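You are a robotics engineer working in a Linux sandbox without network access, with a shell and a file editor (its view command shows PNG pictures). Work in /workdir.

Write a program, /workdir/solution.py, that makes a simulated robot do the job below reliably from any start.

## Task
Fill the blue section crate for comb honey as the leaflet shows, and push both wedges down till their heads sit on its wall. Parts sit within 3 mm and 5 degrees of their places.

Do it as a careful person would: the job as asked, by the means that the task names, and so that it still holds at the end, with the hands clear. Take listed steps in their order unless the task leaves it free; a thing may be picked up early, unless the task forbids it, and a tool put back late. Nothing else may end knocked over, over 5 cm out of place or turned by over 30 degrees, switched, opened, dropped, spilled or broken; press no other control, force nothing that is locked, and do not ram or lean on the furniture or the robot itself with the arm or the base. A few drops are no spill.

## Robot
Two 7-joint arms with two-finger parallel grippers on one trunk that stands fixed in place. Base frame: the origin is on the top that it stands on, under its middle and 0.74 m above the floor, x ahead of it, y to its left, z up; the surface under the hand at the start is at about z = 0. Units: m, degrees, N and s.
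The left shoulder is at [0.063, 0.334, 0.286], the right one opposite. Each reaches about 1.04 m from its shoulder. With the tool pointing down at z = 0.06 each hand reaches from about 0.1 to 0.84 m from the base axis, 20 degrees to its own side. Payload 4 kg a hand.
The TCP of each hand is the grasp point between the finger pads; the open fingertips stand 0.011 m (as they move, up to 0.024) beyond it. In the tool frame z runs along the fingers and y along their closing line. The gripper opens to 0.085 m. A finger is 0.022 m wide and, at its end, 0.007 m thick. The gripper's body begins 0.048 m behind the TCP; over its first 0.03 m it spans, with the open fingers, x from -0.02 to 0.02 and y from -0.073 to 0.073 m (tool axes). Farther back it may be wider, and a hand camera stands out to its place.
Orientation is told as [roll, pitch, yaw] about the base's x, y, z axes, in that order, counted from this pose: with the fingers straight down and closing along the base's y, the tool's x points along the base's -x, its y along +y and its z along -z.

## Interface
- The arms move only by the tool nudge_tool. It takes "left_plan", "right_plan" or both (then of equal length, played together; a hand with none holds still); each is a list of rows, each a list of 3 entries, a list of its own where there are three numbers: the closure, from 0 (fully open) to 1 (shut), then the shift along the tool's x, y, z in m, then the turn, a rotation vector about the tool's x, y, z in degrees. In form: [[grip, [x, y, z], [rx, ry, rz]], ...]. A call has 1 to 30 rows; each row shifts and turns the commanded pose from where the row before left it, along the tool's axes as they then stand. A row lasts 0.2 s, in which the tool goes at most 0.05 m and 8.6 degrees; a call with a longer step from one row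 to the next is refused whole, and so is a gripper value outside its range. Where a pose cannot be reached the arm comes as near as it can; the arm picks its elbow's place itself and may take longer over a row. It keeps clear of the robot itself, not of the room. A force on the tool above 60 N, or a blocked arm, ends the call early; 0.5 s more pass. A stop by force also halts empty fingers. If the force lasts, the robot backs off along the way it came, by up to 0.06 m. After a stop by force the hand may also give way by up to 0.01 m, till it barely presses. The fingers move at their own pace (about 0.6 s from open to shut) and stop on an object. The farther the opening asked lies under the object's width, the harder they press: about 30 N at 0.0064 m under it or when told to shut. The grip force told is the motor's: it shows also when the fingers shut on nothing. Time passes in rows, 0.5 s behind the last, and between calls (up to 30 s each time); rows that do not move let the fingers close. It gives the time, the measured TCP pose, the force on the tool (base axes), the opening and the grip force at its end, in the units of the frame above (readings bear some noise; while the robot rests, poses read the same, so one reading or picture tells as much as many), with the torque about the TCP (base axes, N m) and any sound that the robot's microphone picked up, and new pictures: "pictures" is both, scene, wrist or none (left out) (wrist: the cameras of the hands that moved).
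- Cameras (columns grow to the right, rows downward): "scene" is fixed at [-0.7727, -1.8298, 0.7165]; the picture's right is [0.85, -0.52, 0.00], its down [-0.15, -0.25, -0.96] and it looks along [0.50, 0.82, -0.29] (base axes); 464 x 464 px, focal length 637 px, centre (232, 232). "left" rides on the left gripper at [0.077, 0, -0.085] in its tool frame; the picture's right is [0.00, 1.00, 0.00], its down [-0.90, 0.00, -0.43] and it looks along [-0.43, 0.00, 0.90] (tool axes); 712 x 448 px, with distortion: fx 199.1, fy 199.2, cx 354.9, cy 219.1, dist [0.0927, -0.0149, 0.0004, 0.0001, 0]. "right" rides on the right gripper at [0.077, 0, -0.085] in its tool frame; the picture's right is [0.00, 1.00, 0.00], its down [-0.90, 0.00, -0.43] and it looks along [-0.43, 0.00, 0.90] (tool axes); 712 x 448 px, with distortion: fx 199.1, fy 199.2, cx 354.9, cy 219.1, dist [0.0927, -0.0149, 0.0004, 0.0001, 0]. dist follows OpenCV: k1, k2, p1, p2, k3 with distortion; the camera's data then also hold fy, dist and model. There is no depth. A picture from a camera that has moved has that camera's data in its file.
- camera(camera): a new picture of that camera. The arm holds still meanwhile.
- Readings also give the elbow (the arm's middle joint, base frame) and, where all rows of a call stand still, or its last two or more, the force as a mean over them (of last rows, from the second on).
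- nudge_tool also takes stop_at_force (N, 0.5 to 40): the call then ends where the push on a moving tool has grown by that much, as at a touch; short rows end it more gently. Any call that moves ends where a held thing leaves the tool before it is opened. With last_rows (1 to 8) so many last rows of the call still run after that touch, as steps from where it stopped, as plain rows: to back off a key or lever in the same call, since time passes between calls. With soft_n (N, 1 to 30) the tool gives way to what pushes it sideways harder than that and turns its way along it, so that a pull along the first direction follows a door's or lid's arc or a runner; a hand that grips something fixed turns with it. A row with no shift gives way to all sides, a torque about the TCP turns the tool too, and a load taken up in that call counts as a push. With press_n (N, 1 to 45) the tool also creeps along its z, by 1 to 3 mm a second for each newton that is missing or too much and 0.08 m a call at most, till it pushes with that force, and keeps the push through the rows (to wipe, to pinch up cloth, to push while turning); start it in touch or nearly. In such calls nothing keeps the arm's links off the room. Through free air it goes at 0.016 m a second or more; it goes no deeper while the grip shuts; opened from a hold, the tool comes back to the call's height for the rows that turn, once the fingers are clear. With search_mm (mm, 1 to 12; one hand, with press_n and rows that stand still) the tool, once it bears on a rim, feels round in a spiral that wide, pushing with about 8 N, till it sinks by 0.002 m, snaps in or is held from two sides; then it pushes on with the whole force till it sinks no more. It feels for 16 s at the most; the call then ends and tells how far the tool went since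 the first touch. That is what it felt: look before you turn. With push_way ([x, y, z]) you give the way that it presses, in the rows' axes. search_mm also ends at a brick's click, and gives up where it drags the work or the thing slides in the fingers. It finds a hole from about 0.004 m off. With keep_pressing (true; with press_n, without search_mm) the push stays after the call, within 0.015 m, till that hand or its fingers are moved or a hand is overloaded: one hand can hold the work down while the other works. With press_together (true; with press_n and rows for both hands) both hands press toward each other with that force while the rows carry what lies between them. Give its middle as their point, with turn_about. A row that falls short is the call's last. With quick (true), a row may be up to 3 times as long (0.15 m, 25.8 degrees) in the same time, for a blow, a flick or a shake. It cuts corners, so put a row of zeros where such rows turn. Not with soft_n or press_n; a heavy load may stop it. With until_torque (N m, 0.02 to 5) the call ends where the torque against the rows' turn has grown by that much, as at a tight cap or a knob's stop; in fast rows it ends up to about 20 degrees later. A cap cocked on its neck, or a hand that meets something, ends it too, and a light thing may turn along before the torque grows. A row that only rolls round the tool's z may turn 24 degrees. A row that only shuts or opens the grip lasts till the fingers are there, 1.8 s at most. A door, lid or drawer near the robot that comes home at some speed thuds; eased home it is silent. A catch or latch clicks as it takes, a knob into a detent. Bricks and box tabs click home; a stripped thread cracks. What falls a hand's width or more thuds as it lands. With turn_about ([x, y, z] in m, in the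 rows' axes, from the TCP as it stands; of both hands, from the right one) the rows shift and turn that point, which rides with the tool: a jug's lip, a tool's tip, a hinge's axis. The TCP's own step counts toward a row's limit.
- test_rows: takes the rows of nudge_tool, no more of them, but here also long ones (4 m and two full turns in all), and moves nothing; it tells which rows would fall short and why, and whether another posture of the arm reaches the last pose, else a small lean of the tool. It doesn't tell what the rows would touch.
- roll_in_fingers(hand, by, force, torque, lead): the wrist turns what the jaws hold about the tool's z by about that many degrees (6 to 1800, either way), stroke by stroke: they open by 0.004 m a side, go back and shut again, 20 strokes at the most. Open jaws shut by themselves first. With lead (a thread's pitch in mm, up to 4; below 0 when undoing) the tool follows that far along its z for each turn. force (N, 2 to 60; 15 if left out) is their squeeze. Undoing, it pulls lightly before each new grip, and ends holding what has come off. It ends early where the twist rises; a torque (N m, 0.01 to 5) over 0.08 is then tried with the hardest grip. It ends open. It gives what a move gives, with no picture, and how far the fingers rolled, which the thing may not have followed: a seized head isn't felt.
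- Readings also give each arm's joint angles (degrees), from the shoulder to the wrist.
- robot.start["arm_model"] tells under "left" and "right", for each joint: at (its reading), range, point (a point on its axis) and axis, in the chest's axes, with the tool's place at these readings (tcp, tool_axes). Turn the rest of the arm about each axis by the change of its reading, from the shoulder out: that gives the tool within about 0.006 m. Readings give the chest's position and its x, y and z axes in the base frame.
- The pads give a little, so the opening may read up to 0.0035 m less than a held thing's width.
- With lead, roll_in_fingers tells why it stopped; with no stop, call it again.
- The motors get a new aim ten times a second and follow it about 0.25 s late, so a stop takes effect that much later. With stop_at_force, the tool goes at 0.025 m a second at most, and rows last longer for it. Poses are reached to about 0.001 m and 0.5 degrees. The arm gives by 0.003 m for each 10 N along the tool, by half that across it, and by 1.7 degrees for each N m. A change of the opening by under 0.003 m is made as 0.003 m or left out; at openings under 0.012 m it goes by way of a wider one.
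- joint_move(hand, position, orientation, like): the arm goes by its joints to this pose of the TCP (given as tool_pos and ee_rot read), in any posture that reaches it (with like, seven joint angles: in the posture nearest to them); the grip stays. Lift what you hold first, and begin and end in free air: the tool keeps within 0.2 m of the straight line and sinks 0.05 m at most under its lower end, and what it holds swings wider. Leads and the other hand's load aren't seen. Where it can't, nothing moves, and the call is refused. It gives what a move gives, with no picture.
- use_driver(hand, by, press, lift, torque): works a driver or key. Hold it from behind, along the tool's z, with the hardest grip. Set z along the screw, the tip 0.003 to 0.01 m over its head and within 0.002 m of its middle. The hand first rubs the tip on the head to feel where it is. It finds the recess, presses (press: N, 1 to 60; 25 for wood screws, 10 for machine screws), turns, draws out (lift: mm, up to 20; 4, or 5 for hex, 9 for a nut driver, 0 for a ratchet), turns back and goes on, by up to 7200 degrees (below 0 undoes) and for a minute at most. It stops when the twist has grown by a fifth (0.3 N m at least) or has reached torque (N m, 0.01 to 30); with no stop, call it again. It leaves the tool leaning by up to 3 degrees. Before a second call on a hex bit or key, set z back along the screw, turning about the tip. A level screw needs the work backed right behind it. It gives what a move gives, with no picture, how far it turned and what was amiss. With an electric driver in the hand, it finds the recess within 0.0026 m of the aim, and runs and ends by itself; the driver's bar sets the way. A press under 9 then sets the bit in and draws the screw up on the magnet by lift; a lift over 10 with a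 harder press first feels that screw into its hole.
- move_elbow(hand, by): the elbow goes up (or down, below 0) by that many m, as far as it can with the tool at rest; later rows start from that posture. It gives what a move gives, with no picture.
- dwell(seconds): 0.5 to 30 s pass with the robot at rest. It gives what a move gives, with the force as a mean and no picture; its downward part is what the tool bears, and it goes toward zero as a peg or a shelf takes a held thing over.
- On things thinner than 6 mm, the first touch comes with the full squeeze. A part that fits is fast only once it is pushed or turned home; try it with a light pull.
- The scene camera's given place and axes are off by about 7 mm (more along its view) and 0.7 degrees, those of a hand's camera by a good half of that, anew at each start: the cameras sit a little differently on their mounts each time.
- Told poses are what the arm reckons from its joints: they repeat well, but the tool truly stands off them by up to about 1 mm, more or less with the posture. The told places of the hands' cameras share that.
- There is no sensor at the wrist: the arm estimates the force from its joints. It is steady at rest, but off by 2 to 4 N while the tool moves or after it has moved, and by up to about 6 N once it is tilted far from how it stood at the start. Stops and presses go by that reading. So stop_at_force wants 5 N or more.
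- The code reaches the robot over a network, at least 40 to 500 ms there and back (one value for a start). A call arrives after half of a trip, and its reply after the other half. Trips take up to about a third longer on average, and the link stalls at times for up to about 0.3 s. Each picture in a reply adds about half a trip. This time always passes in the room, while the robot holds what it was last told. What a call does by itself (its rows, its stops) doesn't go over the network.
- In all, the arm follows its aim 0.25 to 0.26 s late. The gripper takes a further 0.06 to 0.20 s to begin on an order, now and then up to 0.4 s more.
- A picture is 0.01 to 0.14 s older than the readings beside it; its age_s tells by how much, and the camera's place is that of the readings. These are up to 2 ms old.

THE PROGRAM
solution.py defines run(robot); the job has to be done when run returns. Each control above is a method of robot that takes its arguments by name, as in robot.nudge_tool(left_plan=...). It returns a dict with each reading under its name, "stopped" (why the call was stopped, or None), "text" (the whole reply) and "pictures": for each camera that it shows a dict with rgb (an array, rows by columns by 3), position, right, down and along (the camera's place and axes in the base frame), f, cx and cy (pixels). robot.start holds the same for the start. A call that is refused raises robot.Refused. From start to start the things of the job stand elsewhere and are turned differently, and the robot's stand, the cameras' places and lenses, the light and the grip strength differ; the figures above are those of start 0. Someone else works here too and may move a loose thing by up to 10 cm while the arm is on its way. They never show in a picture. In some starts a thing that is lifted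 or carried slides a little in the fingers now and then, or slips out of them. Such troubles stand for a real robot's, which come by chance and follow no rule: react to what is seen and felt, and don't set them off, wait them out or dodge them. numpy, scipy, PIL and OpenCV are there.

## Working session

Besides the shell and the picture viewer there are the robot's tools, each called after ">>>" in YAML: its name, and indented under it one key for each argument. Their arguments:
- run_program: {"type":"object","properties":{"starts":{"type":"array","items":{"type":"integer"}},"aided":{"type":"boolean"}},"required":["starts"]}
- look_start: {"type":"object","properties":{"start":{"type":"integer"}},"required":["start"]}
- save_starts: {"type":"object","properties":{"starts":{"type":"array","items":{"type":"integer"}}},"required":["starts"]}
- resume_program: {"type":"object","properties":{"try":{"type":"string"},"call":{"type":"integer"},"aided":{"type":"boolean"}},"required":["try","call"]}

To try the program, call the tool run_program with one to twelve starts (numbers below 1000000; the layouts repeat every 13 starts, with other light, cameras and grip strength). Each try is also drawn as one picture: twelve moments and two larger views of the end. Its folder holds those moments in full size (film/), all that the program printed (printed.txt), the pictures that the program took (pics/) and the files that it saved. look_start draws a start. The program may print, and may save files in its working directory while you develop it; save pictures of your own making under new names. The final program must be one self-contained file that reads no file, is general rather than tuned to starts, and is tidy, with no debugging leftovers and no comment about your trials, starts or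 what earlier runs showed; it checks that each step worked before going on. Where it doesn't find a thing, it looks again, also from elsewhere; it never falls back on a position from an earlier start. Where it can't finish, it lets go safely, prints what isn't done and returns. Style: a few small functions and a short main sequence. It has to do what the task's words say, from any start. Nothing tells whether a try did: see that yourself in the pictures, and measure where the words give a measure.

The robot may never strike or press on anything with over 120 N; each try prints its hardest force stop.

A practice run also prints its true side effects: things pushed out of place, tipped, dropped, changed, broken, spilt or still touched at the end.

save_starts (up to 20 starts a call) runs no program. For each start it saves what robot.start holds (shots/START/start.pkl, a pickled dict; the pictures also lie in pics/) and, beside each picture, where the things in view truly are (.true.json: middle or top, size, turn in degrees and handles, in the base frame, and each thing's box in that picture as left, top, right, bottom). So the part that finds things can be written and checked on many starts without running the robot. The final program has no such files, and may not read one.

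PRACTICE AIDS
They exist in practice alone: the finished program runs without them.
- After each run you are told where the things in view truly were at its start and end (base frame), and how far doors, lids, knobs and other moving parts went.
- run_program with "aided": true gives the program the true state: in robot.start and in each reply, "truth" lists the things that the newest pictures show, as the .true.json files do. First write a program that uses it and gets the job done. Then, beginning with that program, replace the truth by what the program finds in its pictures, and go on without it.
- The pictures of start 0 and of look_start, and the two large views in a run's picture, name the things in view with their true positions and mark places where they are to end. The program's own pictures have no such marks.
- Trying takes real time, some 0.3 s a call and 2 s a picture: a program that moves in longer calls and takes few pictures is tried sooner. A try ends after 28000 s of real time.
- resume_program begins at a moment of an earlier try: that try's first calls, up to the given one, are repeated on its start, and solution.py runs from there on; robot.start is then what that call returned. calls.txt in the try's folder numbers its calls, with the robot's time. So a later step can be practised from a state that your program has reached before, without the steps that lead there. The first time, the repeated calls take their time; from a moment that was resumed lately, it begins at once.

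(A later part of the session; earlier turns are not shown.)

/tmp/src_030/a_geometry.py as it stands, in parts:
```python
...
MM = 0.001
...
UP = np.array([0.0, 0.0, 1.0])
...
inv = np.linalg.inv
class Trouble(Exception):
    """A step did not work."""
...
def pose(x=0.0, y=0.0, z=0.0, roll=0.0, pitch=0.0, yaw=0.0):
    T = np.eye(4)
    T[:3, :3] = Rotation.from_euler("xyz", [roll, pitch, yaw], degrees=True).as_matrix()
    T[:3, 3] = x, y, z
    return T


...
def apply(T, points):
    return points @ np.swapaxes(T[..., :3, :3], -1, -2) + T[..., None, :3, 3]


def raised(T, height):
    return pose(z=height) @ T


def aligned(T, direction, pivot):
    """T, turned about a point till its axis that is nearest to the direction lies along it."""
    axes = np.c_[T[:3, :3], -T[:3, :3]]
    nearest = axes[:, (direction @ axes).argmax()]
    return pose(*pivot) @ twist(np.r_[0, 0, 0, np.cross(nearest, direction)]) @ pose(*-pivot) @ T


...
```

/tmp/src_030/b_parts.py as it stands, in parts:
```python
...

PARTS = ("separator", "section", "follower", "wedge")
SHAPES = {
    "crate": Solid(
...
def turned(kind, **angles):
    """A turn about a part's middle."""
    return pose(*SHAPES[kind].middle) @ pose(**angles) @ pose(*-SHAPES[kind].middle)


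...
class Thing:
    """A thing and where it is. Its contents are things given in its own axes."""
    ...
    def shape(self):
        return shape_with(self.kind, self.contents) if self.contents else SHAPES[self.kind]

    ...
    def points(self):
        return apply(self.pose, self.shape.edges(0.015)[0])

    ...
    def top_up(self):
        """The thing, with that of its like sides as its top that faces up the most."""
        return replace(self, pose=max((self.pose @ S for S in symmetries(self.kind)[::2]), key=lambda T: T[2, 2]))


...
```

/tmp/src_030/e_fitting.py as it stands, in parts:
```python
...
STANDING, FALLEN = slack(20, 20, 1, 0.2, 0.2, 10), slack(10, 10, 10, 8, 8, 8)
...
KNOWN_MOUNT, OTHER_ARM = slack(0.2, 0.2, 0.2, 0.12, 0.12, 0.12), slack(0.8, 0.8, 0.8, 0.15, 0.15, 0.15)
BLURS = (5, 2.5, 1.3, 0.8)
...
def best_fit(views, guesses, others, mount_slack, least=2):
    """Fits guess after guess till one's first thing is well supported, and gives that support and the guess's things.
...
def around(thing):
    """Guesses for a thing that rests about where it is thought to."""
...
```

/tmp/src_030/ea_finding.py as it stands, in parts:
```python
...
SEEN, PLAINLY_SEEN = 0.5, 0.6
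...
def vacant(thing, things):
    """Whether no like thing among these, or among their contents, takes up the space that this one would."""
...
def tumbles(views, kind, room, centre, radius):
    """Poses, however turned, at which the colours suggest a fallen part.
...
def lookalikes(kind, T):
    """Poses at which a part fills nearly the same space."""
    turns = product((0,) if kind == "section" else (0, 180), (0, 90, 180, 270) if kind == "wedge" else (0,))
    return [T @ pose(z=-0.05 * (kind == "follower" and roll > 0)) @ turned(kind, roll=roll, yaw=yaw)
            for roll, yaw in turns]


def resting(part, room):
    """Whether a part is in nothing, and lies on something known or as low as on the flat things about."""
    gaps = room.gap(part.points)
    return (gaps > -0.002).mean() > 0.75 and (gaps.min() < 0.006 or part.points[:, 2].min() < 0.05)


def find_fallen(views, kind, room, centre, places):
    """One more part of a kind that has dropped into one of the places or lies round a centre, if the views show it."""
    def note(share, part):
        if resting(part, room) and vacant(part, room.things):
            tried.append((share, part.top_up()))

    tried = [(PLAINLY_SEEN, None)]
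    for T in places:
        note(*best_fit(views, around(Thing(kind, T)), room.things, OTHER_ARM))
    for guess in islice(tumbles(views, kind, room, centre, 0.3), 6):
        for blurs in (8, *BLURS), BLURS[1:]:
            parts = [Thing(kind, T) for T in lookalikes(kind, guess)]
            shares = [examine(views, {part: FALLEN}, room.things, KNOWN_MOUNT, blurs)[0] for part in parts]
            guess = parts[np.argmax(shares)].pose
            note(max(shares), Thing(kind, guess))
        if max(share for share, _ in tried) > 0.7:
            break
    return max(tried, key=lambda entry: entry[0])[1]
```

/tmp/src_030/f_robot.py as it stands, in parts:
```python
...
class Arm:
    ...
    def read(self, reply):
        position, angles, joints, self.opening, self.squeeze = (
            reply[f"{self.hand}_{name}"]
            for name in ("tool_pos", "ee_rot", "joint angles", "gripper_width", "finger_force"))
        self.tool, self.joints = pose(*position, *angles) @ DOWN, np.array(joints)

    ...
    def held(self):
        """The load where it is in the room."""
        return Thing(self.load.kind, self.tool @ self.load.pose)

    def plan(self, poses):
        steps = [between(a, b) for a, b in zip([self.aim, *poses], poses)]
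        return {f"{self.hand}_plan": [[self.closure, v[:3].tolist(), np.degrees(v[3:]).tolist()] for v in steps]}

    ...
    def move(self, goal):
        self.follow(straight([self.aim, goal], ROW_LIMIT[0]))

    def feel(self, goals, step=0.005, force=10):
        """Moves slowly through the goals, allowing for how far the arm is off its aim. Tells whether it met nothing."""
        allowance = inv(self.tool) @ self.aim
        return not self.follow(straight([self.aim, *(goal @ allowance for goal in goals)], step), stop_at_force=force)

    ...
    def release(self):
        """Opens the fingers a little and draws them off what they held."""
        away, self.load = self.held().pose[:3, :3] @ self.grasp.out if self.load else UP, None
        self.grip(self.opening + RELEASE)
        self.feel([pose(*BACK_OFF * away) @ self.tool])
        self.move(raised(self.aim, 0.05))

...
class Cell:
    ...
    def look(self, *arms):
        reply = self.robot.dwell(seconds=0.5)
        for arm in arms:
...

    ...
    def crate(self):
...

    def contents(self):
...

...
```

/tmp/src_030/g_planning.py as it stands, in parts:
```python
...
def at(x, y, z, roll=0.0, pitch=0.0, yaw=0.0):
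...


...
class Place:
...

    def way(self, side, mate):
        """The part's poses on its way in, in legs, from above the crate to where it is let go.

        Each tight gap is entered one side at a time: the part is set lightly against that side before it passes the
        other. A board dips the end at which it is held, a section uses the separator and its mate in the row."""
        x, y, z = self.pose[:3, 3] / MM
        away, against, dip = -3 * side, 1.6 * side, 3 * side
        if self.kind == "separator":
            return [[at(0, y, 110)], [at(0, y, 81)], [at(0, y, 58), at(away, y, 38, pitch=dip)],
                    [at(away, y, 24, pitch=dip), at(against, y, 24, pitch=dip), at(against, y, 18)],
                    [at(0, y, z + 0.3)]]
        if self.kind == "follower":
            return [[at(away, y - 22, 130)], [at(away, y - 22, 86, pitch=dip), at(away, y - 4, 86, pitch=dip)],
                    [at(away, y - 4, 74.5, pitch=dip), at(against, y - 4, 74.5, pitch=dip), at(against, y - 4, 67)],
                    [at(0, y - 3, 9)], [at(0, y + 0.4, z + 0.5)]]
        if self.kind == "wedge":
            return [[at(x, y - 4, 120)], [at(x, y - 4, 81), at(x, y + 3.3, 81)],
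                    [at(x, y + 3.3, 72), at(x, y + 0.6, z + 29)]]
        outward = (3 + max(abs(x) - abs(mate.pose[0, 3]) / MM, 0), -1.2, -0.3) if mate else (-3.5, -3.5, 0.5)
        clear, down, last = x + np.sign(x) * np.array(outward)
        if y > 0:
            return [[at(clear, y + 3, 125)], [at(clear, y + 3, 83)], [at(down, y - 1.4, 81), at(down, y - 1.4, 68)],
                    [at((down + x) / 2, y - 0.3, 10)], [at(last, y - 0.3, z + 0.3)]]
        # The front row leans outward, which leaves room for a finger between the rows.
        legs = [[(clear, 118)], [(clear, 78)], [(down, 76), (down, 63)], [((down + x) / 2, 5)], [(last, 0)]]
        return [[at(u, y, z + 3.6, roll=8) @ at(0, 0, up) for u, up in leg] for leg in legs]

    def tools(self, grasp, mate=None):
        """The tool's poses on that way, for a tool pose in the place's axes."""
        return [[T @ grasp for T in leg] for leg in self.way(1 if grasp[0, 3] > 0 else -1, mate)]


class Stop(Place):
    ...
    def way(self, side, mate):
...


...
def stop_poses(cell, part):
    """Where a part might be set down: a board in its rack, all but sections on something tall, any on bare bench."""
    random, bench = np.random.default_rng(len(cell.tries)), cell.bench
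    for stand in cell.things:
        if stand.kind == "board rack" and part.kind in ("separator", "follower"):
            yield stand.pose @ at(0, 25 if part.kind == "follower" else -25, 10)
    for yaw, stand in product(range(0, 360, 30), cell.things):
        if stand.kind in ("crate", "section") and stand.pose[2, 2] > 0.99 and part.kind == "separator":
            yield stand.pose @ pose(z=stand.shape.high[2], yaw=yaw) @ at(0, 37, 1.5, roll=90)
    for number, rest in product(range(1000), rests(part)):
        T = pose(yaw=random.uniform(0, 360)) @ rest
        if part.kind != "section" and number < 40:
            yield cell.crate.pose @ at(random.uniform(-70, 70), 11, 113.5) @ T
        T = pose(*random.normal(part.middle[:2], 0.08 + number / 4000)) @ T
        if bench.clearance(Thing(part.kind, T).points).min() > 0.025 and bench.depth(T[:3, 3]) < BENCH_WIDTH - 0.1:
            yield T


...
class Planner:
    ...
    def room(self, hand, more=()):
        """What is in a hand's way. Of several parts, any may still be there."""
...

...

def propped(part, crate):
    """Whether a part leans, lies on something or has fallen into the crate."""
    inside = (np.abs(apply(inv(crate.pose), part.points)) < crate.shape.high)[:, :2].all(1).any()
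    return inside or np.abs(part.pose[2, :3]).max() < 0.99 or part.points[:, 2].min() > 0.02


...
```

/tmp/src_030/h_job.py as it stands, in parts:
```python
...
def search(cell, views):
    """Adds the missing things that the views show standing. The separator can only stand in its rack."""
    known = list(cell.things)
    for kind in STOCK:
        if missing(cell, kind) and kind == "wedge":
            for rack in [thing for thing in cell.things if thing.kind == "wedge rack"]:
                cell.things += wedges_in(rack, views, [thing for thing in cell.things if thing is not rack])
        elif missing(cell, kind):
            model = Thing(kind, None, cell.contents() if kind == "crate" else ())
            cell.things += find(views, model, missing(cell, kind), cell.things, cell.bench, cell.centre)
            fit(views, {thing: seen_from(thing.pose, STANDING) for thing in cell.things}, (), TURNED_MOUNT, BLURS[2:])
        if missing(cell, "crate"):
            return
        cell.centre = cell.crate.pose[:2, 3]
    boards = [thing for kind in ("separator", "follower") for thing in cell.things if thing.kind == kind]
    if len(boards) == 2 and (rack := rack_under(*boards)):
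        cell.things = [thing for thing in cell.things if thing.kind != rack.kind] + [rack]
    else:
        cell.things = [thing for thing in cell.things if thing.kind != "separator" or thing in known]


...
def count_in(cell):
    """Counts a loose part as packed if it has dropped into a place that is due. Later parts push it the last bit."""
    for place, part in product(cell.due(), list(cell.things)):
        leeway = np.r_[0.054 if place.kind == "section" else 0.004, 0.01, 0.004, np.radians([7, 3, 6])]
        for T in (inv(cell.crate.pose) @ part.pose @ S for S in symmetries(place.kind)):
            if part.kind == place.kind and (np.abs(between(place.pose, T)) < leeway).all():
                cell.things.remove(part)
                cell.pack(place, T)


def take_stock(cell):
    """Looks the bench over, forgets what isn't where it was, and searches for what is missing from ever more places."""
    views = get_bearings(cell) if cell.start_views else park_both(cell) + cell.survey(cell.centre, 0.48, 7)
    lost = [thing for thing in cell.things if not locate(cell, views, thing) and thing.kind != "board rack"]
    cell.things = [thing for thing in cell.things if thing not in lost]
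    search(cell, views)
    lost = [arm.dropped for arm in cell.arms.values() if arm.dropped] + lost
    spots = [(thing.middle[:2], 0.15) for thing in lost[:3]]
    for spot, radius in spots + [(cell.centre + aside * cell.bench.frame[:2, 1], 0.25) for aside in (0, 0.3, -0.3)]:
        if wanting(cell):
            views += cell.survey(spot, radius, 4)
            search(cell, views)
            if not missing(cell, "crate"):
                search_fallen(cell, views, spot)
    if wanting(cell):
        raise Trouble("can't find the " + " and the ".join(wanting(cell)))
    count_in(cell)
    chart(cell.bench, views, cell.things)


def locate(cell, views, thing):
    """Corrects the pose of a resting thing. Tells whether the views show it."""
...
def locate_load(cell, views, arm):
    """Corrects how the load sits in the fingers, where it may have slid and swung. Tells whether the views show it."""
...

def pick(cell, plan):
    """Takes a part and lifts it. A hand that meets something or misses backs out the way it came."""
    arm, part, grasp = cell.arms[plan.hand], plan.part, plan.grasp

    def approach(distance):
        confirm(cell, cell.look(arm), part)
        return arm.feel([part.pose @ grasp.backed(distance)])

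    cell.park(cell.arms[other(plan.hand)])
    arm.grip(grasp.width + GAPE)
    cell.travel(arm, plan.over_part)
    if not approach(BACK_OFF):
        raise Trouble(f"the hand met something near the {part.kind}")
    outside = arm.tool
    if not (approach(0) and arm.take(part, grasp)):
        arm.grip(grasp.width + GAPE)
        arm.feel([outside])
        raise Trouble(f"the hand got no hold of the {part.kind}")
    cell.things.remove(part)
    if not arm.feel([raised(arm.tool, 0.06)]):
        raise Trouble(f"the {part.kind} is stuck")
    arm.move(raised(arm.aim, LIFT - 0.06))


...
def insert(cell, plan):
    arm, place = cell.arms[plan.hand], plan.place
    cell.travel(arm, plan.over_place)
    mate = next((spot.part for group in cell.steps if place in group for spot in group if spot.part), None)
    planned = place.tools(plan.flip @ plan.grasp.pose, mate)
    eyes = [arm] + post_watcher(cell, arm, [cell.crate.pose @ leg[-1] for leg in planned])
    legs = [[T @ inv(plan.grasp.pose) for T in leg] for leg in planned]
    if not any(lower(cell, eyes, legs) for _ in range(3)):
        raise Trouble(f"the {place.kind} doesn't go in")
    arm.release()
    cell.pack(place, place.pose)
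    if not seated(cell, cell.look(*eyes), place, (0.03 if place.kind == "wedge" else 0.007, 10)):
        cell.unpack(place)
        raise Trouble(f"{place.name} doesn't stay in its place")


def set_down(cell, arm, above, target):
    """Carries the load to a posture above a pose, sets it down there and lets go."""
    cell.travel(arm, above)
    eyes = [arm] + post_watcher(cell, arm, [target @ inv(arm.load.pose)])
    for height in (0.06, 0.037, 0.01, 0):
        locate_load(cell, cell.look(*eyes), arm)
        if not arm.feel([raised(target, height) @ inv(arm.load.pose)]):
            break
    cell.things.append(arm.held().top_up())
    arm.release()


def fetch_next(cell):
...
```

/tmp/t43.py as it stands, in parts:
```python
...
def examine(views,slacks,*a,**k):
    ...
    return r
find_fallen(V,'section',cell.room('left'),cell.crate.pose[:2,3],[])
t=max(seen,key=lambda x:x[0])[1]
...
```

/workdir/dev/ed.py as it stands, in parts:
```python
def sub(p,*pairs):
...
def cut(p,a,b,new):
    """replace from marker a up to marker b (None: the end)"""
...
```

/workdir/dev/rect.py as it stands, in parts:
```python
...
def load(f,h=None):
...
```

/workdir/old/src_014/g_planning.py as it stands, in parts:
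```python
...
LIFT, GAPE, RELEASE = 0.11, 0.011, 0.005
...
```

```bash
cd /workdir; cat > /tmp/e1.py <<'EOF'
exec(open('/workdir/dev/ed.py').read())
sub('src/g_planning.py',
('''    def way(self, side, mate):
        """The part's poses on its way in, in legs, from above the crate to where it is let go.
''','''    def way(self, side, packed):
        """The part's poses on its way in, in legs, from above the crate and the packed parts to where it is let go.
'''),
('''        away, against, dip = -3 * side, 1.6 * side, 3 * side
''','''        away, against, dip = -3 * side, 1.6 * side, 3 * side
        sections = [part for part in packed if part.kind == "section"]
'''),
('''            return [[at(away, y - 22, 130)], [at(away, y - 22, 86, pitch=dip), at(away, y - 4, 86, pitch=dip)],
''','''            clear = min([y - 5, *(section.points[:, 1].min() / MM - 10 for section in sections)])
            return [[at(away, clear, 130)], [at(away, clear, 86, pitch=dip), at(away, y - 4, 86, pitch=dip)],
'''),
('''        outward = (3 + max(abs(x) - abs(mate.pose[0, 3]) / MM, 0), -1.2, -0.3) if mate else (-3.5, -3.5, 0.5)
''','''        mates = [abs(section.pose[0, 3]) / MM for section in sections if abs(section.pose[1, 3] / MM - y) < 26]
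        outward = (3 + max(abs(x) - mates[0], 0), -1.2, -0.3) if mates else (-3.5, -3.5, 0.5)
'''),
('def tools(self, grasp, mate=None):','def tools(self, grasp, packed=()):'),
('else -1, mate)]','else -1, packed)]'),
('''    def way(self, side, mate):
        return [[raised''','''    def way(self, side, packed):
        return [[raised'''),
('''def propped(part, crate):
    """Whether a part leans, lies on something or has fallen into the crate."""
    inside = (np.abs(apply(inv(crate.pose), part.points)) < crate.shape.high)[:, :2].all(1).any()
    return inside or np.abs(part.pose[2, :3]).max() < 0.99 or part.points[:, 2].min() > 0.02
''','''def inside(part, crate):
    return (np.abs(apply(inv(crate.pose), part.points)) < crate.shape.high)[:, :2].all(1).any()


def propped(part, crate):
    """Whether a part leans, lies on something or has fallen into the crate."""
    return inside(part, crate) or np.abs(part.pose[2, :3]).max() < 0.99 or part.points[:, 2].min() > 0.02
'''))
sub('src/h_job.py',
('''    mate = next((spot.part for group in cell.steps if place in group for spot in group if spot.part), None)
    planned = place.tools(plan.flip @ plan.grasp.pose, mate)
''','''    planned = place.tools(plan.flip @ plan.grasp.pose, cell.contents())
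'''),
('''        leeway = np.r_[0.054 if place.kind == "section" else 0.004, 0.01, 0.004, np.radians([7, 3, 6])]
''','''        leeway = np.r_[(0.054, 0.02) if place.kind == "section" else (0.004, 0.01), 0.004, np.radians([7, 3, 6])]
'''),
('''    cell.things.remove(part)
    if not arm.feel([raised(arm.tool, 0.06)]):
        raise Trouble(f"the {part.kind} is stuck")
    arm.move(raised(arm.aim, LIFT - 0.06))
''','''    cell.things.remove(part)


def lift(cell, arm):
    """Lifts the load. A board askew in the crate is set level first, and let go again if the crate comes along."""
    part, start = arm.held(), arm.tool
    level = Thing(part.kind, aligned(part.pose, UP, part.middle))
    jammed = part.kind in BOARDS and inside(part, cell.crate) and part.pose[2, 2] > 0.94
    if jammed:
        arm.feel([raised(level.pose, part.points[:, 2].min() - level.points[:, 2].min()) @ inv(arm.load.pose)])
    if not arm.feel([raised(arm.tool, 0.06)]) or jammed and not locate(cell, cell.look(arm), cell.crate):
        arm.feel([start])
        let_go(cell, arm)
        raise Trouble(f"the {part.kind} is stuck")
    arm.move(raised(arm.aim, LIFT - 0.06))
    if part.pose[2, 2] < 0.94:  # Off its middle, a part that lay may droop.
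        locate_load(cell, cell.look(arm), arm)


def let_go(cell, arm):
    cell.things.append(arm.held().top_up())
    arm.release()
'''),
('''    """Takes a part and lifts it. A hand''','''    """Takes hold of a part. A hand'''),
('''            break
    cell.things.append(arm.held().top_up())
    arm.release()
''','''            break
    let_go(cell, arm)
'''),
('''        pick(cell, plan)
''','''        pick(cell, plan)
        lift(cell, arm)
'''),
('for kind in ("separator", "follower") for thing','for kind in BOARDS for thing'))
sub('src/g_planning.py',('part.kind in ("separator", "follower"):','part.kind in BOARDS:'))
sub('src/b_parts.py',('PARTS = ("separator", "section", "follower", "wedge")\n','PARTS, BOARDS = ("separator", "section", "follower", "wedge"), ("separator", "follower")\n'))
sub('src/ea_finding.py',
('''        if max(share for share, _ in tried) > 0.7:
            break
    return''','''        if max(share for share, _ in tried) > 0.7:
            break
    for T, height, tilt in product(places if len(tried) < 2 or True else (), (0.02, 0.045, 0.07), (0, 15, -15)):
        if max(share for share, _ in tried) <= PLAINLY_SEEN:
            part = Thing(kind, raised(T, height) @ turned(kind, pitch=tilt))
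            note(examine(views, {part: FALLEN}, room.things, KNOWN_MOUNT, (8, *BLURS))[0], part)
    return'''))
EOF
python /tmp/e1.py; sed -i "s/cell.crate.pose\[:2,3\],\[\])/cell.crate.pose[:2,3],[cell.crate.pose@p.pose for p in cell.due()])/" /tmp/t43.py; cat dev/lib.py | head -20; grep -n "pick\|set_down" dev/hooks.py dev/slips.py
```

```text
import glob,pickle,sys,json
sys.path.insert(0,'/workdir/dev')
for f in sorted(glob.glob('/workdir/src/*.py')): exec(compile(open(f).read(),f,'exec'))
from lay import layout,WALL
np.set_printoptions(precision=3,suppress=True,linewidth=200)
from types import SimpleNamespace as NS
K={'section crate':'crate','honey section':'section','slotted separator':'separator','follower board':'follower','wedge':'wedge','wedge rack':'wedge rack','board rack':'board rack'}
def true_things(s):
    return [Thing(K[t['name']],pose(t['centre'][0],t['centre'][1],t['foot_top_z'][0],yaw=t['yaw'])) for t in layout(s%13) if K.get(t['name']) in SHAPES]
def load_run(run,which=None,told=False):
    """views of a run, rebuilt offline"""
    fs=sorted(glob.glob(f'/workdir/runs/{run}/v*.pkl')); cams={}; views=[]
    for i,f in enumerate(fs):
        if i>2 and which is not None and i not in which: continue
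        d=pickle.load(open(f,'rb')); n=d['name']
        if n not in cams: cams[n]=Camera(d['picture'],np.eye(4) if n=='scene' else d['arms'][n]['tool'])
        if which is not None and i not in which: continue
        c=NS(arms={h:NS(camera=cams.get(h),**a) for h,a in d['arms'].items()},scene_camera=cams.get('scene'))
        v=Cell.view(c,n,d['picture']); v.d=d; v.n=i; v.name=n
        if told and n!='scene': v.carrier=told_frame(d['picture'])@inv(cams[n].mount)
dev/hooks.py:3:import pickle as _pk, time as _tm, sys as _sys
```

```bash
cd /workdir; time OMP_NUM_THREADS=1 python /tmp/t43.py 71 2>&1 | tail -40
```

```text
[('section', '-220 -154 0 -1 -0 -18'), ('section', '46 -156 0 -0 0 44')]
   -54 37 5 -0 -0 -0 -> -54 34 5 -0 0 1 0.42 True True
   -54 37 5 -0 -0 -0 -> -55 34 5 -0 -0 -0 0.41 True True
   -54 45 5 -0 -0 -0 -> -52 40 4 -0 -0 -1 0.30 True True
   -54 29 5 -0 -0 -0 -> -63 32 3 -0 0 -2 0.39 True True
   -46 37 5 -0 -0 -0 -> -53 34 4 -0 0 -0 0.42 True True
   -62 37 5 -0 -0 -0 -> -60 34 6 -0 -0 -1 0.41 True True
   -54 37 5 -0 -0 -0 -> -59 44 -6 8 2 0 0.48 True True
   226 -282 99 -2 2 177 -> 223 -273 98 9 2 177 0.19 True False
   223 -273 98 9 2 177 -> 225 -275 95 7 2 177 0.19 True False
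   229 -282 7 -5 1 -2 -> 247 -281 15 -11 -11 -2 0.21 True True
   247 -281 15 -11 -11 -2 -> 249 -281 15 -11 -12 -2 0.20 True True
   -252 -257 7 -1 0 -4 -> -269 -258 2 -11 -0 -3 0.18 True True
   -269 -258 2 -11 -0 -3 -> -271 -260 -2 -11 0 -3 0.16 True True
   -226 -151 6 -1 4 -16 -> -220 -154 0 -1 0 -18 0.75 False True
   -220 -154 0 -1 0 -18 -> -220 -154 0 -1 0 -18 0.75 False True
   230 -282 40 -7 1 177 -> 242 -278 47 -15 3 177 0.22 True True
   242 -278 47 -15 3 177 -> 244 -278 47 -12 3 177 0.22 True True
   -32 67 107 42 -33 -8 -> -113 42 103 44 50 40 0.26 True True
   -113 42 103 44 50 40 -> -111 45 102 45 48 39 0.26 True True
   -55 37 25 0 0 -0 -> -59 42 -6 7 -2 -3 0.43 True False
   -68 37 27 0 15 0 -> -59 42 -6 7 -1 -1 0.47 True False
   -41 37 27 0 -15 0 -> -27 36 18 2 -31 -0 0.35 True True
   -55 37 50 0 0 -0 -> -78 37 61 0 22 -0 0.74 True True
real	0m8.664s
user	0m8.139s
sys	0m0.378s
```

```bash
cd /workdir; cat > /tmp/e2.py <<'EOF'
exec(open('/workdir/dev/ed.py').read())
cut('src/ea_finding.py','def find_fallen(',None,'''def find_fallen(views, kind, room, centre, places):
    """One more part of a kind that is in one of the places, lies round a centre or sticks on its way in, or None."""
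    def note(share, part):
        if resting(part, room) and vacant(part, room.things):
            tried.append((share, part.top_up()))

    def best():
        return max(tried, key=lambda entry: entry[0])

    tried = [(PLAINLY_SEEN, None)]
    for T in places:
        note(*best_fit(views, around(Thing(kind, T)), room.things, OTHER_ARM))
    for guess in islice(tumbles(views, kind, room, centre, 0.3), 6):
        for blurs in (8, *BLURS), BLURS[1:]:
            parts = [Thing(kind, T) for T in lookalikes(kind, guess)]
            shares = [examine(views, {part: FALLEN}, room.things, KNOWN_MOUNT, blurs)[0] for part in parts]
            guess = parts[np.argmax(shares)].pose
            note(max(shares), Thing(kind, guess))
        if best()[0] > 0.7:
            break
    for T, height, tilt in product(places, (0.045, 0.02, 0.07), (0, 15, -15)):
        if not best()[1]:
            part = Thing(kind, raised(T, height) @ turned(kind, pitch=tilt))
            note(examine(views, {part: FALLEN}, room.things, KNOWN_MOUNT, (8, *BLURS))[0], part)
    return best()[1]
''')
EOF
python /tmp/e2.py; python dev/build.py && python dev/lint.py; cat dev/hooks.py; cat dev/story2.sh; cat dev/t_plan.py | head -40
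```

```text
1901 lines
unused top ['run']
unused methods []
unused attrs set()
turned undefined {'angles'}
candidates shadows {'inside'}
tumbles long 30
route long 50
__init__ long 28
way long 28
way unused {'side', 'packed'}

# ================================================================ dev hooks
import pickle as _pk, time as _tm, sys as _sys
np.set_printoptions(precision=3, suppress=True, linewidth=200, legacy='1.25')
_N=[0]; _T0=_tm.time(); _LAST={'t':0,'calls':0}; _LOG=open('log.txt','w')
def log(*a): print(f"[{_LAST['t']:.0f}]",*a,file=_LOG,flush=True)
def _md(v): return ' '.join(f'{x:.1f}' for x in np.r_[v[:3]*1000,np.degrees(v[3:])])
def _wrap(owner,name):
    def deco(f):
        if owner is None: old=globals()[name]; globals()[name]=lambda *a,**k:f(old,*a,**k)
        else: old=getattr(owner,name); setattr(owner,name,lambda *a,**k:f(old,*a,**k))
    return deco
@_wrap(Cell,'view')
def _(old,self,name,picture):
    v=old(self,name,picture); v.n=_N[0]; _N[0]+=1; _LAST['cell']=self
    arms={h:dict(tool=a.tool,joints=a.joints,opening=a.opening,mount=a.camera.mount,cast=a.camera.cast,load=a.load and (a.load.kind,a.load.pose)) for h,a in self.arms.items()}
    _pk.dump(dict(name=name,picture=picture,arms=arms,things=[(t.kind,t.pose,[(c.kind,c.pose) for c in t.contents]) for t in self.things],bench=hasattr(self,'bench') and (self.bench.frame,self.bench.stations,self.bench.feet),truth=_LAST.get('truth'),t=_LAST['t']),open(f'v{v.n:03d}.pkl','wb'))
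    return v
@_wrap(Cell,'look')
def _(old,self,*arm):
    class R:
        def __getattr__(s,n): return getattr(robot,n)
        def camera(s,**k):
            r=robot.camera(**k); _LAST['truth']=r.get('truth'); return r
    robot=self.robot; self.robot=R()
    try: return old(self,*arm)
    finally: self.robot=robot
@_wrap(Arm,'read')
def _(old,self,reply):
    old(self,reply); self.force=np.array(reply[self.hand+'_ft_force']); _LAST['t']=reply['time']
    if reply['stopped']: log('  STOP',self.hand,reply['stopped'],'tool',self.tool[:3,3],'F',self.force,'w',self.opening)
    for l in reply['text'].split('\n'):
        if any(k in l for k in('sound','thud','click','short','slip','left the')): log('  TEXT',l[:200])
@_wrap(Cell,'travel')
def _(old,self,arm,goal):
    old(self,arm,goal); log('  travel',arm.hand,goal.round(),'off',(arm.joints-goal).round())
@_wrap(Arm,'swing')
def _(old,self,j):
    robot=self.robot
    class R:
        Refused=robot.Refused
        def __getattr__(s,n): return getattr(robot,n)
        def joint_move(s,**k):
            try: return robot.joint_move(**k)
            except robot.Refused as e: log('  REFUSED',self.hand,self.joints.round(),'->',np.round(k['like']),e); raise
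    if type(robot).__name__!='R': self.robot=R()
    try: old(self,j)
    finally: self.robot=robot
    if norm(links(self.hand,self.joints)[0]-links(self.hand,j)[0])[0]>0.03: log('  SWING OFF',self.hand,j.round(),(self.joints-j).round())
@_wrap(Arm,'feel')
def _(old,self,goal,*a,**k):
    r=old(self,goal,*a,**k); log('  feel',r,'off',_md(between(goal[-1],self.tool)),'F',self.force); return r
@_wrap(Arm,'grip')
def _(old,self,w):
    old(self,w); log(f'  grip {w*1000:.1f} -> {self.opening*1000:.1f} {self.squeeze}N')
@_wrap(None,'examine')
def _(old,views,slacks,*a,**k):
    before={t:t.pose for t in slacks}; r=old(views,slacks,*a,**k); cell=_LAST['cell']
    if len(views)<=2:
        crate=next((t for t in slacks if t.kind=='crate'),None)
        log(f'  v{views[0].n}{"+"*(len(views)-1)}',' | '.join(f"{t.kind[:3]} {s:.2f} "+(f"at {_md(between(crate.pose,t.pose@pose(yaw=180*((inv(crate.pose)@t.pose)[0,0]<0))))} " if crate and t is not crate else '')+(f"moved {_md(between(before[t],t.pose))}" if len(slacks)==1 or (len(slacks)==2 and t is not crate) else '') for t,s in zip(slacks,r)))
    return r
@_wrap(None,'plan_next')
def _(old,*a,**k):
    p=old(*a,**k)
    log('PLAN',p.place.name,p.place.pose[:3,3],f'w{p.grasp.width*1000:.0f}',p.hand,f'effort {p.effort:.1f} part',p.part.pose[:3,3],'grasp',p.grasp.pose[:3,3],'z',p.grasp.pose[:3,2],'x',p.grasp.pose[:3,0],'real',round(_tm.time()-_T0),'cpu',round(_tm.process_time()),'MB',__import__('resource').getrusage(0).ru_maxrss//1000); return p
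@_wrap(None,'seated')
def _(old,cell,views,place,lim):
    r=old(cell,views,place,lim); log('SEATED' if r else 'UNSEATED',place.kind,_md(between(place.pose,place.part.pose))); return r
@_wrap(None,'take_stock')
def _(old,cell):
    log('STOCK'); old(cell); log('  stock:',' | '.join(f'{t.kind} {t.pose[:3,3]} {np.degrees(np.arctan2(t.pose[1,0],t.pose[0,0])):.0f}'+(f' TILT {np.degrees(np.arccos(t.pose[2,2])):.0f}' if t.pose[2,2]<0.999 else '') for t in cell.things))
@_wrap(Trouble,'__init__')
def _(old,self,*a):
    old(self,*a); log('TROUBLE',*a)
@_wrap(None,'misfit')
def _(old,cell,eyes,goal,*a):
    r=old(cell,eyes,goal,*a); log(f'  misfit {r*1000:.1f}:',_md(between(cell.crate.pose@goal@pose(yaw=180*(goal[0,0]<0)),eyes[0].held().pose@pose(yaw=180*(goal[0,0]<0))))); return r
@_wrap(None,'find_fallen')
def _(old,views,kind,*a):
    t=old(views,kind,*a); log('FALLEN',kind,f'v{views[-1].n}',t and f'{t.middle} up {t.pose[2,:3]} low {t.points[:,2].min():.4f}'); return t
for r in "$@"; do echo "== $r"; grep -E 'PLAN a?.*stop|STOP|TROUBLE|UNSEATED|DROP |FALLEN|COUNTED|near crate|did not' runs/$r/log.txt | sed -E 's/PLAN (a|the) //; s/section of the //; s/ grasp \[[^]]*\] z/ z/; s/ x \[.*//; s/STOP (left|right) stopped[^:]*: (.{22}).*/STOP(\2)/; s/ +/ /g; s/\[ /[/g; s/ \]/]/g' | uniq -f1 | cut -c1-110; done
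exec(open('/workdir/dev/lib.py').read()); exec(open('/workdir/dev/fake.py').read())
import time
from multiprocessing import Pool
cv2.setNumThreads(1)
def setup(s):
    st=pickle.load(open(f'/workdir/shots/{s}/start.pkl','rb')); cell=Cell(Fake(st),leaflet_steps())
    park_both(cell); cell.things=true_things(s)
    cell.bench=Bench(*pickle.load(open(sorted(glob.glob(f'/workdir/dev/bench{s%13}_*'))[0],'rb')))
    return cell
def one(s):
    t0=time.time(); out=[]
    try:
        cell=setup(s)
        for _ in range(8):
            p=plan_next(cell); arm=cell.arms[p.hand]
            tool=p.grasp.pose; tilt=np.degrees(np.arccos(-tool[2,2]))
            out.append(f"{p.hand[0]}{p.effort:.0f}/{tilt:.0f}")
            cell.park(cell.arms[other(p.hand)]); arm.grip(p.grasp.width+GAPE); cell.travel(arm,p.over_part)
            cell.things.remove(p.part); arm.empty=0; arm.load=Thing(p.part.kind,inv(p.grasp.pose)); cs=route(cell.room(arm.hand),arm.hand,arm.joints,p.over_place,arm.points(),arm.load)
            L=links(arm.hand,joint_line(cs,3))[2]@arm.load.pose; z,t=L[:,2,3].max()*100,np.degrees(np.arccos(L[:,2,2].clip(-1,1).min()))
            if z>15.5 or t>9: out[-1]+=f"(z{z:.0f},t{t:.0f})"
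            arm.swing(p.over_place)
            tl=[cell.crate.pose@leg[-1] for leg in p.place.tools(p.flip@p.grasp.pose)]; w=post_watcher(cell,arm,tl)
            d=(w[0].tool@w[0].camera.mount)[:3,3]-tl[1][:3,3] if w else None
            out[-1]+=f"[{norm(d)*100:.0f},{abs(unit(d)@tl[1][:3,1]):.1f}]" if w else '[-]'; arm.load=None
            cell.pack(p.place,p.place.pose)
        for w in cell.steps[-1]:
            h,q,T=plan_press(cell,w); out.append(f"P{h[0]}{np.degrees(np.arccos(-T[2,2].round(6))):.0f}")
    except Trouble as e: out.append(str(e))
    return f"{s%13} "+' '.join(out)+f' {time.time()-t0:.0f}s'
if __name__=='__main__':
  with Pool(2) as p:
    for l in p.imap(one,[int(a) for a in sys.argv[1:]] or [0,1,2,3,4,5,6,20,8,9,10,11,12]): print(l,flush=True)
```

```bash
cd /workdir; sed -i 's/^def inside(part, crate)/def in_crate(part, crate)/; s/return inside(part, crate) or/return in_crate(part, crate) or/' src/g_planning.py; sed -i 's/and inside(part, cell.crate)/and in_crate(part, cell.crate)/' src/h_job.py; grep -n "y - " /tmp/src_029/g_planning.py | head -4; python dev/build.py && python dev/lint.py; OMP_NUM_THREADS=1 timeout 300 python dev/t_plan.py 3 5 11; python dev/build.py hooks slips2
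```

```text
31:            return [[at(away, y - 10, 130)], [at(away, y - 10, 86, pitch=dip), at(away, y - 4, 86, pitch=dip)],
32:                    [at(away, y - 4, 74.5, pitch=dip), at(against, y - 4, 74.5, pitch=dip), at(against, y - 4, 67)],
33:                    [at(0, y - 3, 9)], [at(0, y + 0.4, z + 0.5)]]
35:            return [[at(x, y - 4, 120)], [at(x, y - 4, 81), at(x, y + 3.3, 81)],
1901 lines
unused top ['run']
unused methods []
unused attrs set()
turned undefined {'angles'}
tumbles long 30
route long 50
__init__ long 28
way long 28
way unused {'side', 'packed'}
3 l5/0[35,0.5] r15/40[26,0.8] r8/30[31,1.0] l7/30[26,0.8] r6/0[29,0.7] l3/10[30,0.7] r3/10[29,0.9] l0/0[31,0.9] Pr15 Pl0 41s
5 l3/0[32,0.6] l1/0[29,0.8] l1/0[29,0.8] l3/0[28,0.8] l2/0[28,0.8] l1/0[22,0.8] l0/0(z16,t0)[27,1.0] l0/0[28,0.9] Pl0 Pl0 15s
11 l8/20[27,0.6] r7/20[30,0.4] r2/10[31,0.8] r5/0[32,0.8] r2/0[34,0.7] l5/0[28,0.8] l2/10[27,1.0] l1/0[30,0.9] Pr0 Pl0 36s
2011 lines
```

```bash
cd /workdir; sed -i 's/clear = min(\[y - 5, /clear = min([y - 10, /' src/g_planning.py; python dev/build.py hooks slips2
```

```text
2011 lines
```

>>> run_program:
  starts: [42,43,44,47,50,51]
  aided: true

```text
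start 42: the program ran to its end; ended at 1672 s after 895 calls; force stops 0; side effects: none; picture: runs/031_start42/film.png
truly, at the start (base frame, m): section crate middle [0.201, -0.294, 0.038], turned 88.0 degrees; slotted separator middle [0.228, -0.003, 0.047], turned 81.0 degrees; honey section middle [0.108, -0.637, 0.054], turned -72.0 degrees; honey section middle [0.293, -0.519, 0.054], turned 173.0 degrees; honey section middle [0.373, -0.312, 0.054], turned 42.0 degrees; honey section middle [0.049, -0.482, 0.054], turned -82.0 degrees; follower board middle [0.178, 0.005, 0.078], turned 81.0 degrees; wedge middle [0.373, -0.078, 0.051], turned 91.0 degrees; wedge middle [0.372, -0.008, 0.051], turned 91.0 degrees; wedge rack middle [0.375, -0.043, 0.03], turned 91.0 degrees; board rack middle [0.203, 0.001, 0.021], turned 81.0 degrees
truly, at the end (base frame, m): section crate middle [0.202, -0.292, 0.038], turned 88.0 degrees; slotted separator middle [0.191, -0.292, 0.051], turned 88.0 degrees; honey section middle [0.163, -0.344, 0.059], turned -92.0 degrees; honey section middle [0.215, -0.347, 0.059], turned 88.0 degrees; honey section middle [0.218, -0.237, 0.059], turned 88.0 degrees; honey section middle [0.166, -0.236, 0.059], turned 88.0 degrees; follower board middle [0.246, -0.294, 0.073], turned 88.0 degrees; wedge middle [0.264, -0.229, 0.064], turned 88.0 degrees; wedge middle [0.259, -0.359, 0.064], turned 88.0 degrees; fittings box leaflet middle [-0.094, 0.55, 0.133], turned 90.0 degrees; yellow fittings box middle [0.235, 0.602, 0.002], turned 180.0 degrees; yellow fittings box back wall middle [0.235, 0.501, 0.002], turned to -0.0 degrees (shut 90.0, open 0.0); yellow fittings box right lid wing middle [0.135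, 0.402, 0.002], turned to 0.0 degrees (shut 90.0, open 0.0); section crate leaflet middle [-0.113, -0.347, 0.133], turned 89.0 degrees; yellow fittings box lid middle [0.235, 0.405, 0.002], turned to 0.0 degrees (shut 90.0, open 0.0); yellow fittings box left side middle [0.346, 0.602, 0.002], turned to 0.0 degrees (shut 90.0, open 0.0)
truly, parts that move: yellow fittings box left back ear turns from 90 (shut) to 0 (open) degrees: 0 at the start, 0 to 0 on the way, 0 at the end; yellow fittings box left side turns from 90 (shut) to 0 (open) degrees: 0 at the start, 0 to 0 on the way, 0 at the end; yellow fittings box left lid wing turns from 90 (shut) to 0 (open) degrees: 0 at the start, 0 to 0 on the way, 0 at the end; yellow fittings box back wall turns from 90 (shut) to 0 (open) degrees: -0 at the start, -0 to -0 on the way, -0 at the end; yellow fittings box right side turns from 90 (shut) to 0 (open) degrees: 0 at the start, 0 to 0 on the way, 0 at the end; yellow fittings box right lid wing turns from 90 (shut) to 0 (open) degrees: 0 at the start, 0 to 0 on the way, 0 at the end; yellow fittings box lid turns from 90 (shut) to 0 (open) degrees: 0 at the start, 0 to 0 on the way, 0 at the end; yellow fittings box right front ear turns from 90 (shut) to 0 (open) degrees: -0 at the start, -0 to -0 on the way, -0 at the end
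Trouble: the section slipped out
Trouble: the section slipped out
Trouble: the follower slipped out
Trouble: the wedge slipped out
The crate is filled and wedged.

start 43: the program ran to its end; ended at 1384 s after 779 calls; force stops 0; side effects: none; picture: runs/031_start43/film.png
truly, at the start (base frame, m): section crate middle [0.207, -0.338, 0.038], turned 93.0 degrees; slotted separator middle [0.18, -0.062, 0.047], turned 71.0 degrees; honey section middle [0.372, -0.55, 0.054], turned 75.0 degrees; honey section middle [0.362, -0.285, 0.054], turned -43.0 degrees; honey section middle [0.21, -0.562, 0.054], turned 3.0 degrees; honey section middle [0.067, -0.468, 0.054], turned 73.0 degrees; follower board middle [0.132, -0.046, 0.078], turned 71.0 degrees; wedge middle [0.319, -0.106, 0.051], turned 58.0 degrees; wedge middle [0.355, -0.046, 0.051], turned 58.0 degrees; wedge rack middle [0.339, -0.077, 0.03], turned 58.0 degrees
truly, at the end (base frame, m): section crate middle [0.208, -0.338, 0.038], turned 93.0 degrees; slotted separator middle [0.197, -0.339, 0.051], turned 93.0 degrees; honey section middle [0.225, -0.392, 0.059], turned 93.0 degrees; honey section middle [0.219, -0.283, 0.059], turned -87.0 degrees; honey section middle [0.167, -0.285, 0.059], turned 93.0 degrees; honey section middle [0.174, -0.394, 0.059], turned 93.0 degrees; follower board middle [0.251, -0.336, 0.073], turned 93.0 degrees; wedge middle [0.263, -0.269, 0.064], turned 93.0 degrees; wedge middle [0.27, -0.399, 0.064], turned 93.0 degrees; fittings box leaflet middle [-0.094, 0.55, 0.133], turned 90.0 degrees; yellow fittings box right front ear middle [0.124, 0.704, 0.002], turned to -0.0 degrees (shut 90.0, open 0.0); yellow fittings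 box middle [0.235, 0.602, 0.002], turned 180.0 degrees; yellow fittings box front wall middle [0.235, 0.702, 0.002], turned to -0.0 degrees (shut 90.0, open 0.0); yellow fittings box back wall middle [0.235, 0.501, 0.002], turned to -0.0 degrees (shut 90.0, open 0.0); yellow fittings box right lid wing middle [0.135, 0.402, 0.002], turned to 0.0 degrees (shut 90.0, open 0.0); section crate leaflet middle [-0.109, -0.33, 0.133], turned 88.0 degrees
truly, parts that move: yellow fittings box left back ear turns from 90 (shut) to 0 (open) degrees: 0 at the start, 0 to 0 on the way, 0 at the end; yellow fittings box left side turns from 90 (shut) to 0 (open) degrees: 0 at the start, 0 to 0 on the way, 0 at the end; yellow fittings box left lid wing turns from 90 (shut) to 0 (open) degrees: 0 at the start, 0 to 0 on the way, 0 at the end; yellow fittings box left front ear turns from 90 (shut) to 0 (open) degrees: -0 at the start, -0 to -0 on the way, -0 at the end; yellow fittings box back wall turns from 90 (shut) to 0 (open) degrees: -0 at the start, -0 to -0 on the way, -0 at the end; yellow fittings box right side turns from 90 (shut) to 0 (open) degrees: 0 at the start, 0 to 0 on the way, 0 at the end; yellow fittings box right front ear turns from 90 (shut) to 0 (open) degrees: -0 at the start, -0 to -0 on the way, -0 at the end; yellow fittings box front wall turns from 90 (shut) to 0 (open) degrees: -0 at the start, -0 to -0 on the way, -0 at the end
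Trouble: the section slipped out
Trouble: the section slipped out
Trouble: the follower slipped out
Trouble: the wedge slipped out
The crate is filled and wedged.

start 44: the program ran to its end; ended at 1806 s after 896 calls; force stops 0; side effects: sc wedge on the floor; picture: runs/031_start44/film.png
truly, at the start (base frame, m): section crate middle [0.587, 0.178, 0.038], turned 44.0 degrees; slotted separator middle [0.628, 0.498, 0.047], turned 59.0 degrees; honey section middle [0.418, -0.05, 0.054], turned 71.0 degrees; honey section middle [0.351, 0.063, 0.054], turned -137.0 degrees; honey section middle [0.385, 0.25, 0.054], turned 70.0 degrees; honey section middle [0.508, 0.347, 0.054], turned 131.0 degrees; follower board middle [0.585, 0.523, 0.078], turned 59.0 degrees; wedge middle [0.635, 0.372, 0.051], turned 30.0 degrees; wedge middle [0.696, 0.408, 0.051], turned 30.0 degrees; section crate leaflet middle [0.332, 0.579, 0.133], turned 47.0 degrees; board rack middle [0.606, 0.51, 0.021], turned 59.0 degrees; wedge rack middle [0.667, 0.388, 0.03], turned 30.0 degrees
truly, at the end (base frame, m): section crate middle [0.588, 0.177, 0.038], turned 42.0 degrees; slotted separator middle [0.58, 0.185, 0.051], turned 42.0 degrees; honey section middle [0.558, 0.131, 0.059], turned 42.0 degrees; honey section middle [0.605, 0.242, 0.059], turned -138.0 degrees; honey section middle [0.523, 0.169, 0.059], turned 42.0 degrees; honey section middle [0.639, 0.203, 0.059], turned 42.0 degrees; follower board middle [0.618, 0.146, 0.073], turned 42.0 degrees; wedge middle [0.676, 0.176, 0.064], turned 42.0 degrees; wedge middle [0.598, -0.042, -0.73], turned 82.0 degrees; section crate leaflet middle [0.332, 0.579, 0.133], turned 47.0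 degrees; cracked disc middle [-0.17, -0.573, 0.009], turned 5.0 degrees
truly, parts that move: yellow fittings box lid flap turns from 90 (shut) to 0 (open) degrees: 0 at the start, 0 to 0 on the way, 0 at the end; yellow fittings box lid turns from 90 (shut) to 0 (open) degrees: 0 at the start, 0 to 0 on the way, 0 at the end
Trouble: the separator slipped out
Trouble: the section slipped out
Trouble: the section slipped out
Trouble: the follower slipped out
Trouble: the wedge slipped out
Trouble: can't find the wedge
Trouble: can't find the wedge
Trouble: can't find the wedge
Not done: a wedge

start 47: the program ran to its end; ended at 1105 s after 409 calls; force stops 0; side effects: none; picture: runs/031_start47/film.png
truly, at the start (base frame, m): section crate middle [0.167, 0.547, 0.038], turned 86.0 degrees; slotted separator middle [0.137, 0.801, 0.047], turned 90.0 degrees; honey section middle [0.326, 0.46, 0.054], turned -67.0 degrees; honey section middle [0.255, 0.283, 0.054], turned 81.0 degrees; honey section middle [0.013, 0.204, 0.054], turned 90.0 degrees; honey section middle [0.009, 0.49, 0.054], turned 91.0 degrees; follower board middle [0.087, 0.801, 0.078], turned 90.0 degrees; wedge middle [0.339, 0.685, 0.051], turned 90.0 degrees; wedge middle [0.34, 0.755, 0.051], turned 90.0 degrees; scrap tray middle [0.225, -0.055, 0.015], turned 90.0 degrees; wedge rack middle [0.341, 0.72, 0.03], turned 90.0 degrees
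truly, at the end (base frame, m): section crate middle [0.166, 0.547, 0.038], turned 85.0 degrees; slotted separator middle [0.155, 0.548, 0.051], turned 85.0 degrees; honey section middle [0.326, 0.46, 0.054], turned -67.0 degrees; honey section middle [0.255, 0.283, 0.054], turned 81.0 degrees; honey section middle [0.177, 0.595, 0.105], turned -92.0 degrees; honey section middle [0.009, 0.49, 0.054], turned 91.0 degrees; follower board middle [0.086, 0.801, 0.078], turned 91.0 degrees; wedge middle [0.339, 0.685, 0.051], turned 90.0 degrees; wedge middle [0.34, 0.755, 0.051], turned 90.0 degrees; section crate leaflet middle [-0.159, 0.593, 0.133], turned 88.0 degrees; new disc middle [0.155, -0.525, 0.009], turned 160.0 degrees; board rack middle [0.111, 0.801, 0.021], turned 91.0 degrees; cracked disc middle [0.285, -0.525, 0.009], turned 50.0 degrees; wedge rack middle [0.341, 0.72, 0.03], turned 90.0 degrees
truly, parts that move: yellow fittings box lid flap turns from 90 (shut) to 0 (open) degrees: 0 at the start, 0 to 0 on the way, 0 at the end; yellow fittings box lid turns from 90 (shut) to 0 (open) degrees: 0 at the start, 0 to 0 on the way, 0 at the end
Trouble: the section slipped out
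Trouble: can't find the crate and the section
Trouble: can't find the crate and the section
Trouble: can't find the crate and the section
Not done: a section of the back row, a section of the back row, a section of the front row, a section of the front row, the follower, a wedge, a wedge

start 50: the program ran to its end; ended at 1295 s after 746 calls; force stops 0; side effects: none; picture: runs/031_start50/film.png
truly, at the start (base frame, m): section crate middle [0.223, 0.246, 0.038], turned 87.0 degrees; slotted separator middle [0.238, 0.569, 0.047], turned 105.0 degrees; honey section middle [0.396, 0.171, 0.054], turned 99.0 degrees; honey section middle [0.229, 0.026, 0.054], turned 105.0 degrees; honey section middle [0.389, 0.331, 0.054], turned 22.0 degrees; honey section middle [0.077, 0.192, 0.054], turned -54.0 degrees; follower board middle [0.19, 0.556, 0.078], turned 105.0 degrees; wedge middle [0.344, 0.434, 0.051], turned 89.0 degrees; wedge middle [0.345, 0.504, 0.051], turned 89.0 degrees; wedge rack middle [0.347, 0.469, 0.03], turned 89.0 degrees; board rack middle [0.214, 0.563, 0.021], turned 105.0 degrees; scrap tray middle [0.275, -0.305, 0.015], turned 90.0 degrees
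truly, at the end (base frame, m): section crate middle [0.224, 0.244, 0.038], turned 87.0 degrees; slotted separator middle [0.213, 0.244, 0.051], turned -93.0 degrees; honey section middle [0.236, 0.189, 0.059], turned 87.0 degrees; honey section middle [0.185, 0.192, 0.059], turned 87.0 degrees; honey section middle [0.19, 0.301, 0.059], turned 87.0 degrees; honey section middle [0.241, 0.298, 0.059], turned -93.0 degrees; follower board middle [0.268, 0.243, 0.073], turned 87.0 degrees; wedge middle [0.28, 0.176, 0.064], turned 87.0 degrees; wedge middle [0.286, 0.306, 0.064], turned 87.0 degrees; board rack middle [0.214, 0.562, 0.021], turned 105.0 degrees; new disc middle [0.205, -0.775, 0.009], turned 160.0 degrees
truly, parts that move: yellow fittings box lid turns from 90 (shut) to 0 (open) degrees: 0 at the start, 0 to 0 on the way, 0 at the end; yellow fittings box lid flap turns from 90 (shut) to 0 (open) degrees: 0 at the start, 0 to 0 on the way, 0 at the end
Trouble: the section slipped out
Trouble: the section slipped out
Trouble: the follower slipped out
Trouble: the crate isn't where it was
Trouble: the wedge slipped out
The crate is filled and wedged.

start 51: the program ran to its end; ended at 2038 s after 1070 calls; force stops 0; side effects: none; picture: runs/031_start51/film.png
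truly, at the start (base frame, m): section crate middle [0.275, -0.481, 0.038], turned -177.0 degrees; slotted separator middle [0.199, -0.71, 0.047], turned -63.0 degrees; honey section middle [0.004, -0.205, 0.054], turned -132.0 degrees; honey section middle [0.032, -0.501, 0.054], turned -33.0 degrees; honey section middle [0.132, -0.161, 0.054], turned -102.0 degrees; honey section middle [0.238, -0.29, 0.054], turned -116.0 degrees; follower board middle [0.244, -0.687, 0.078], turned -63.0 degrees; wedge middle [0.053, -0.675, 0.051], turned -93.0 degrees; wedge middle [0.049, -0.745, 0.051], turned -93.0 degrees; wedge rack middle [0.049, -0.71, 0.03], turned -93.0 degrees; board rack middle [0.222, -0.698, 0.021], turned -63.0 degrees; yellow fittings box lid flap middle [0.165, -1.065, 0.002], turned to 0.0 degrees (shut 90.0, open 0.0); section crate leaflet middle [0.514, -0.385, 0.133], turned -87.0 degrees
truly, at the end (base frame, m): section crate middle [0.275, -0.485, 0.038], turned -177.0 degrees; slotted separator middle [0.275, -0.496, 0.051], turned 3.0 degrees; honey section middle [0.219, -0.473, 0.059], turned -177.0 degrees; honey section middle [0.33, -0.519, 0.059], turned 3.0 degrees; honey section middle [0.329, -0.467, 0.059], turned -177.0 degrees; honey section middle [0.222, -0.525, 0.059], turned -177.0 degrees; follower board middle [0.272, -0.441, 0.073], turned 3.0 degrees; wedge middle [0.206, -0.429, 0.064], turned -177.0 degrees; wedge middle [0.337, -0.422, 0.064], turned -177.0 degrees; wedge rack middle [0.049, -0.71, 0.03], turned -93.0 degrees; board rack middle [0.222, -0.698, 0.021], turned -63.0 degrees
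truly, parts that move: yellow fittings box lid flap turns from 90 (shut) to 0 (open) degrees: 0 at the start, 0 to 0 on the way, 0 at the end; yellow fittings box right lid wing turns from 90 (shut) to 0 (open) degrees: 0 at the start, 0 to 0 on the way, 0 at the end; yellow fittings box lid turns from 90 (shut) to 0 (open) degrees: 0 at the start, 0 to 0 on the way, 0 at the end; yellow fittings box left lid wing turns from 90 (shut) to 0 (open) degrees: 0 at the start, 0 to 0 on the way, 0 at the end
Trouble: the separator slipped out
Trouble: the section slipped out
Trouble: the section slipped out
Trouble: the follower slipped out
Trouble: the wedge slipped out
Trouble: a wedge doesn't stay in its place
Trouble: the wedge slipped out
The crate is filled and wedged.
```

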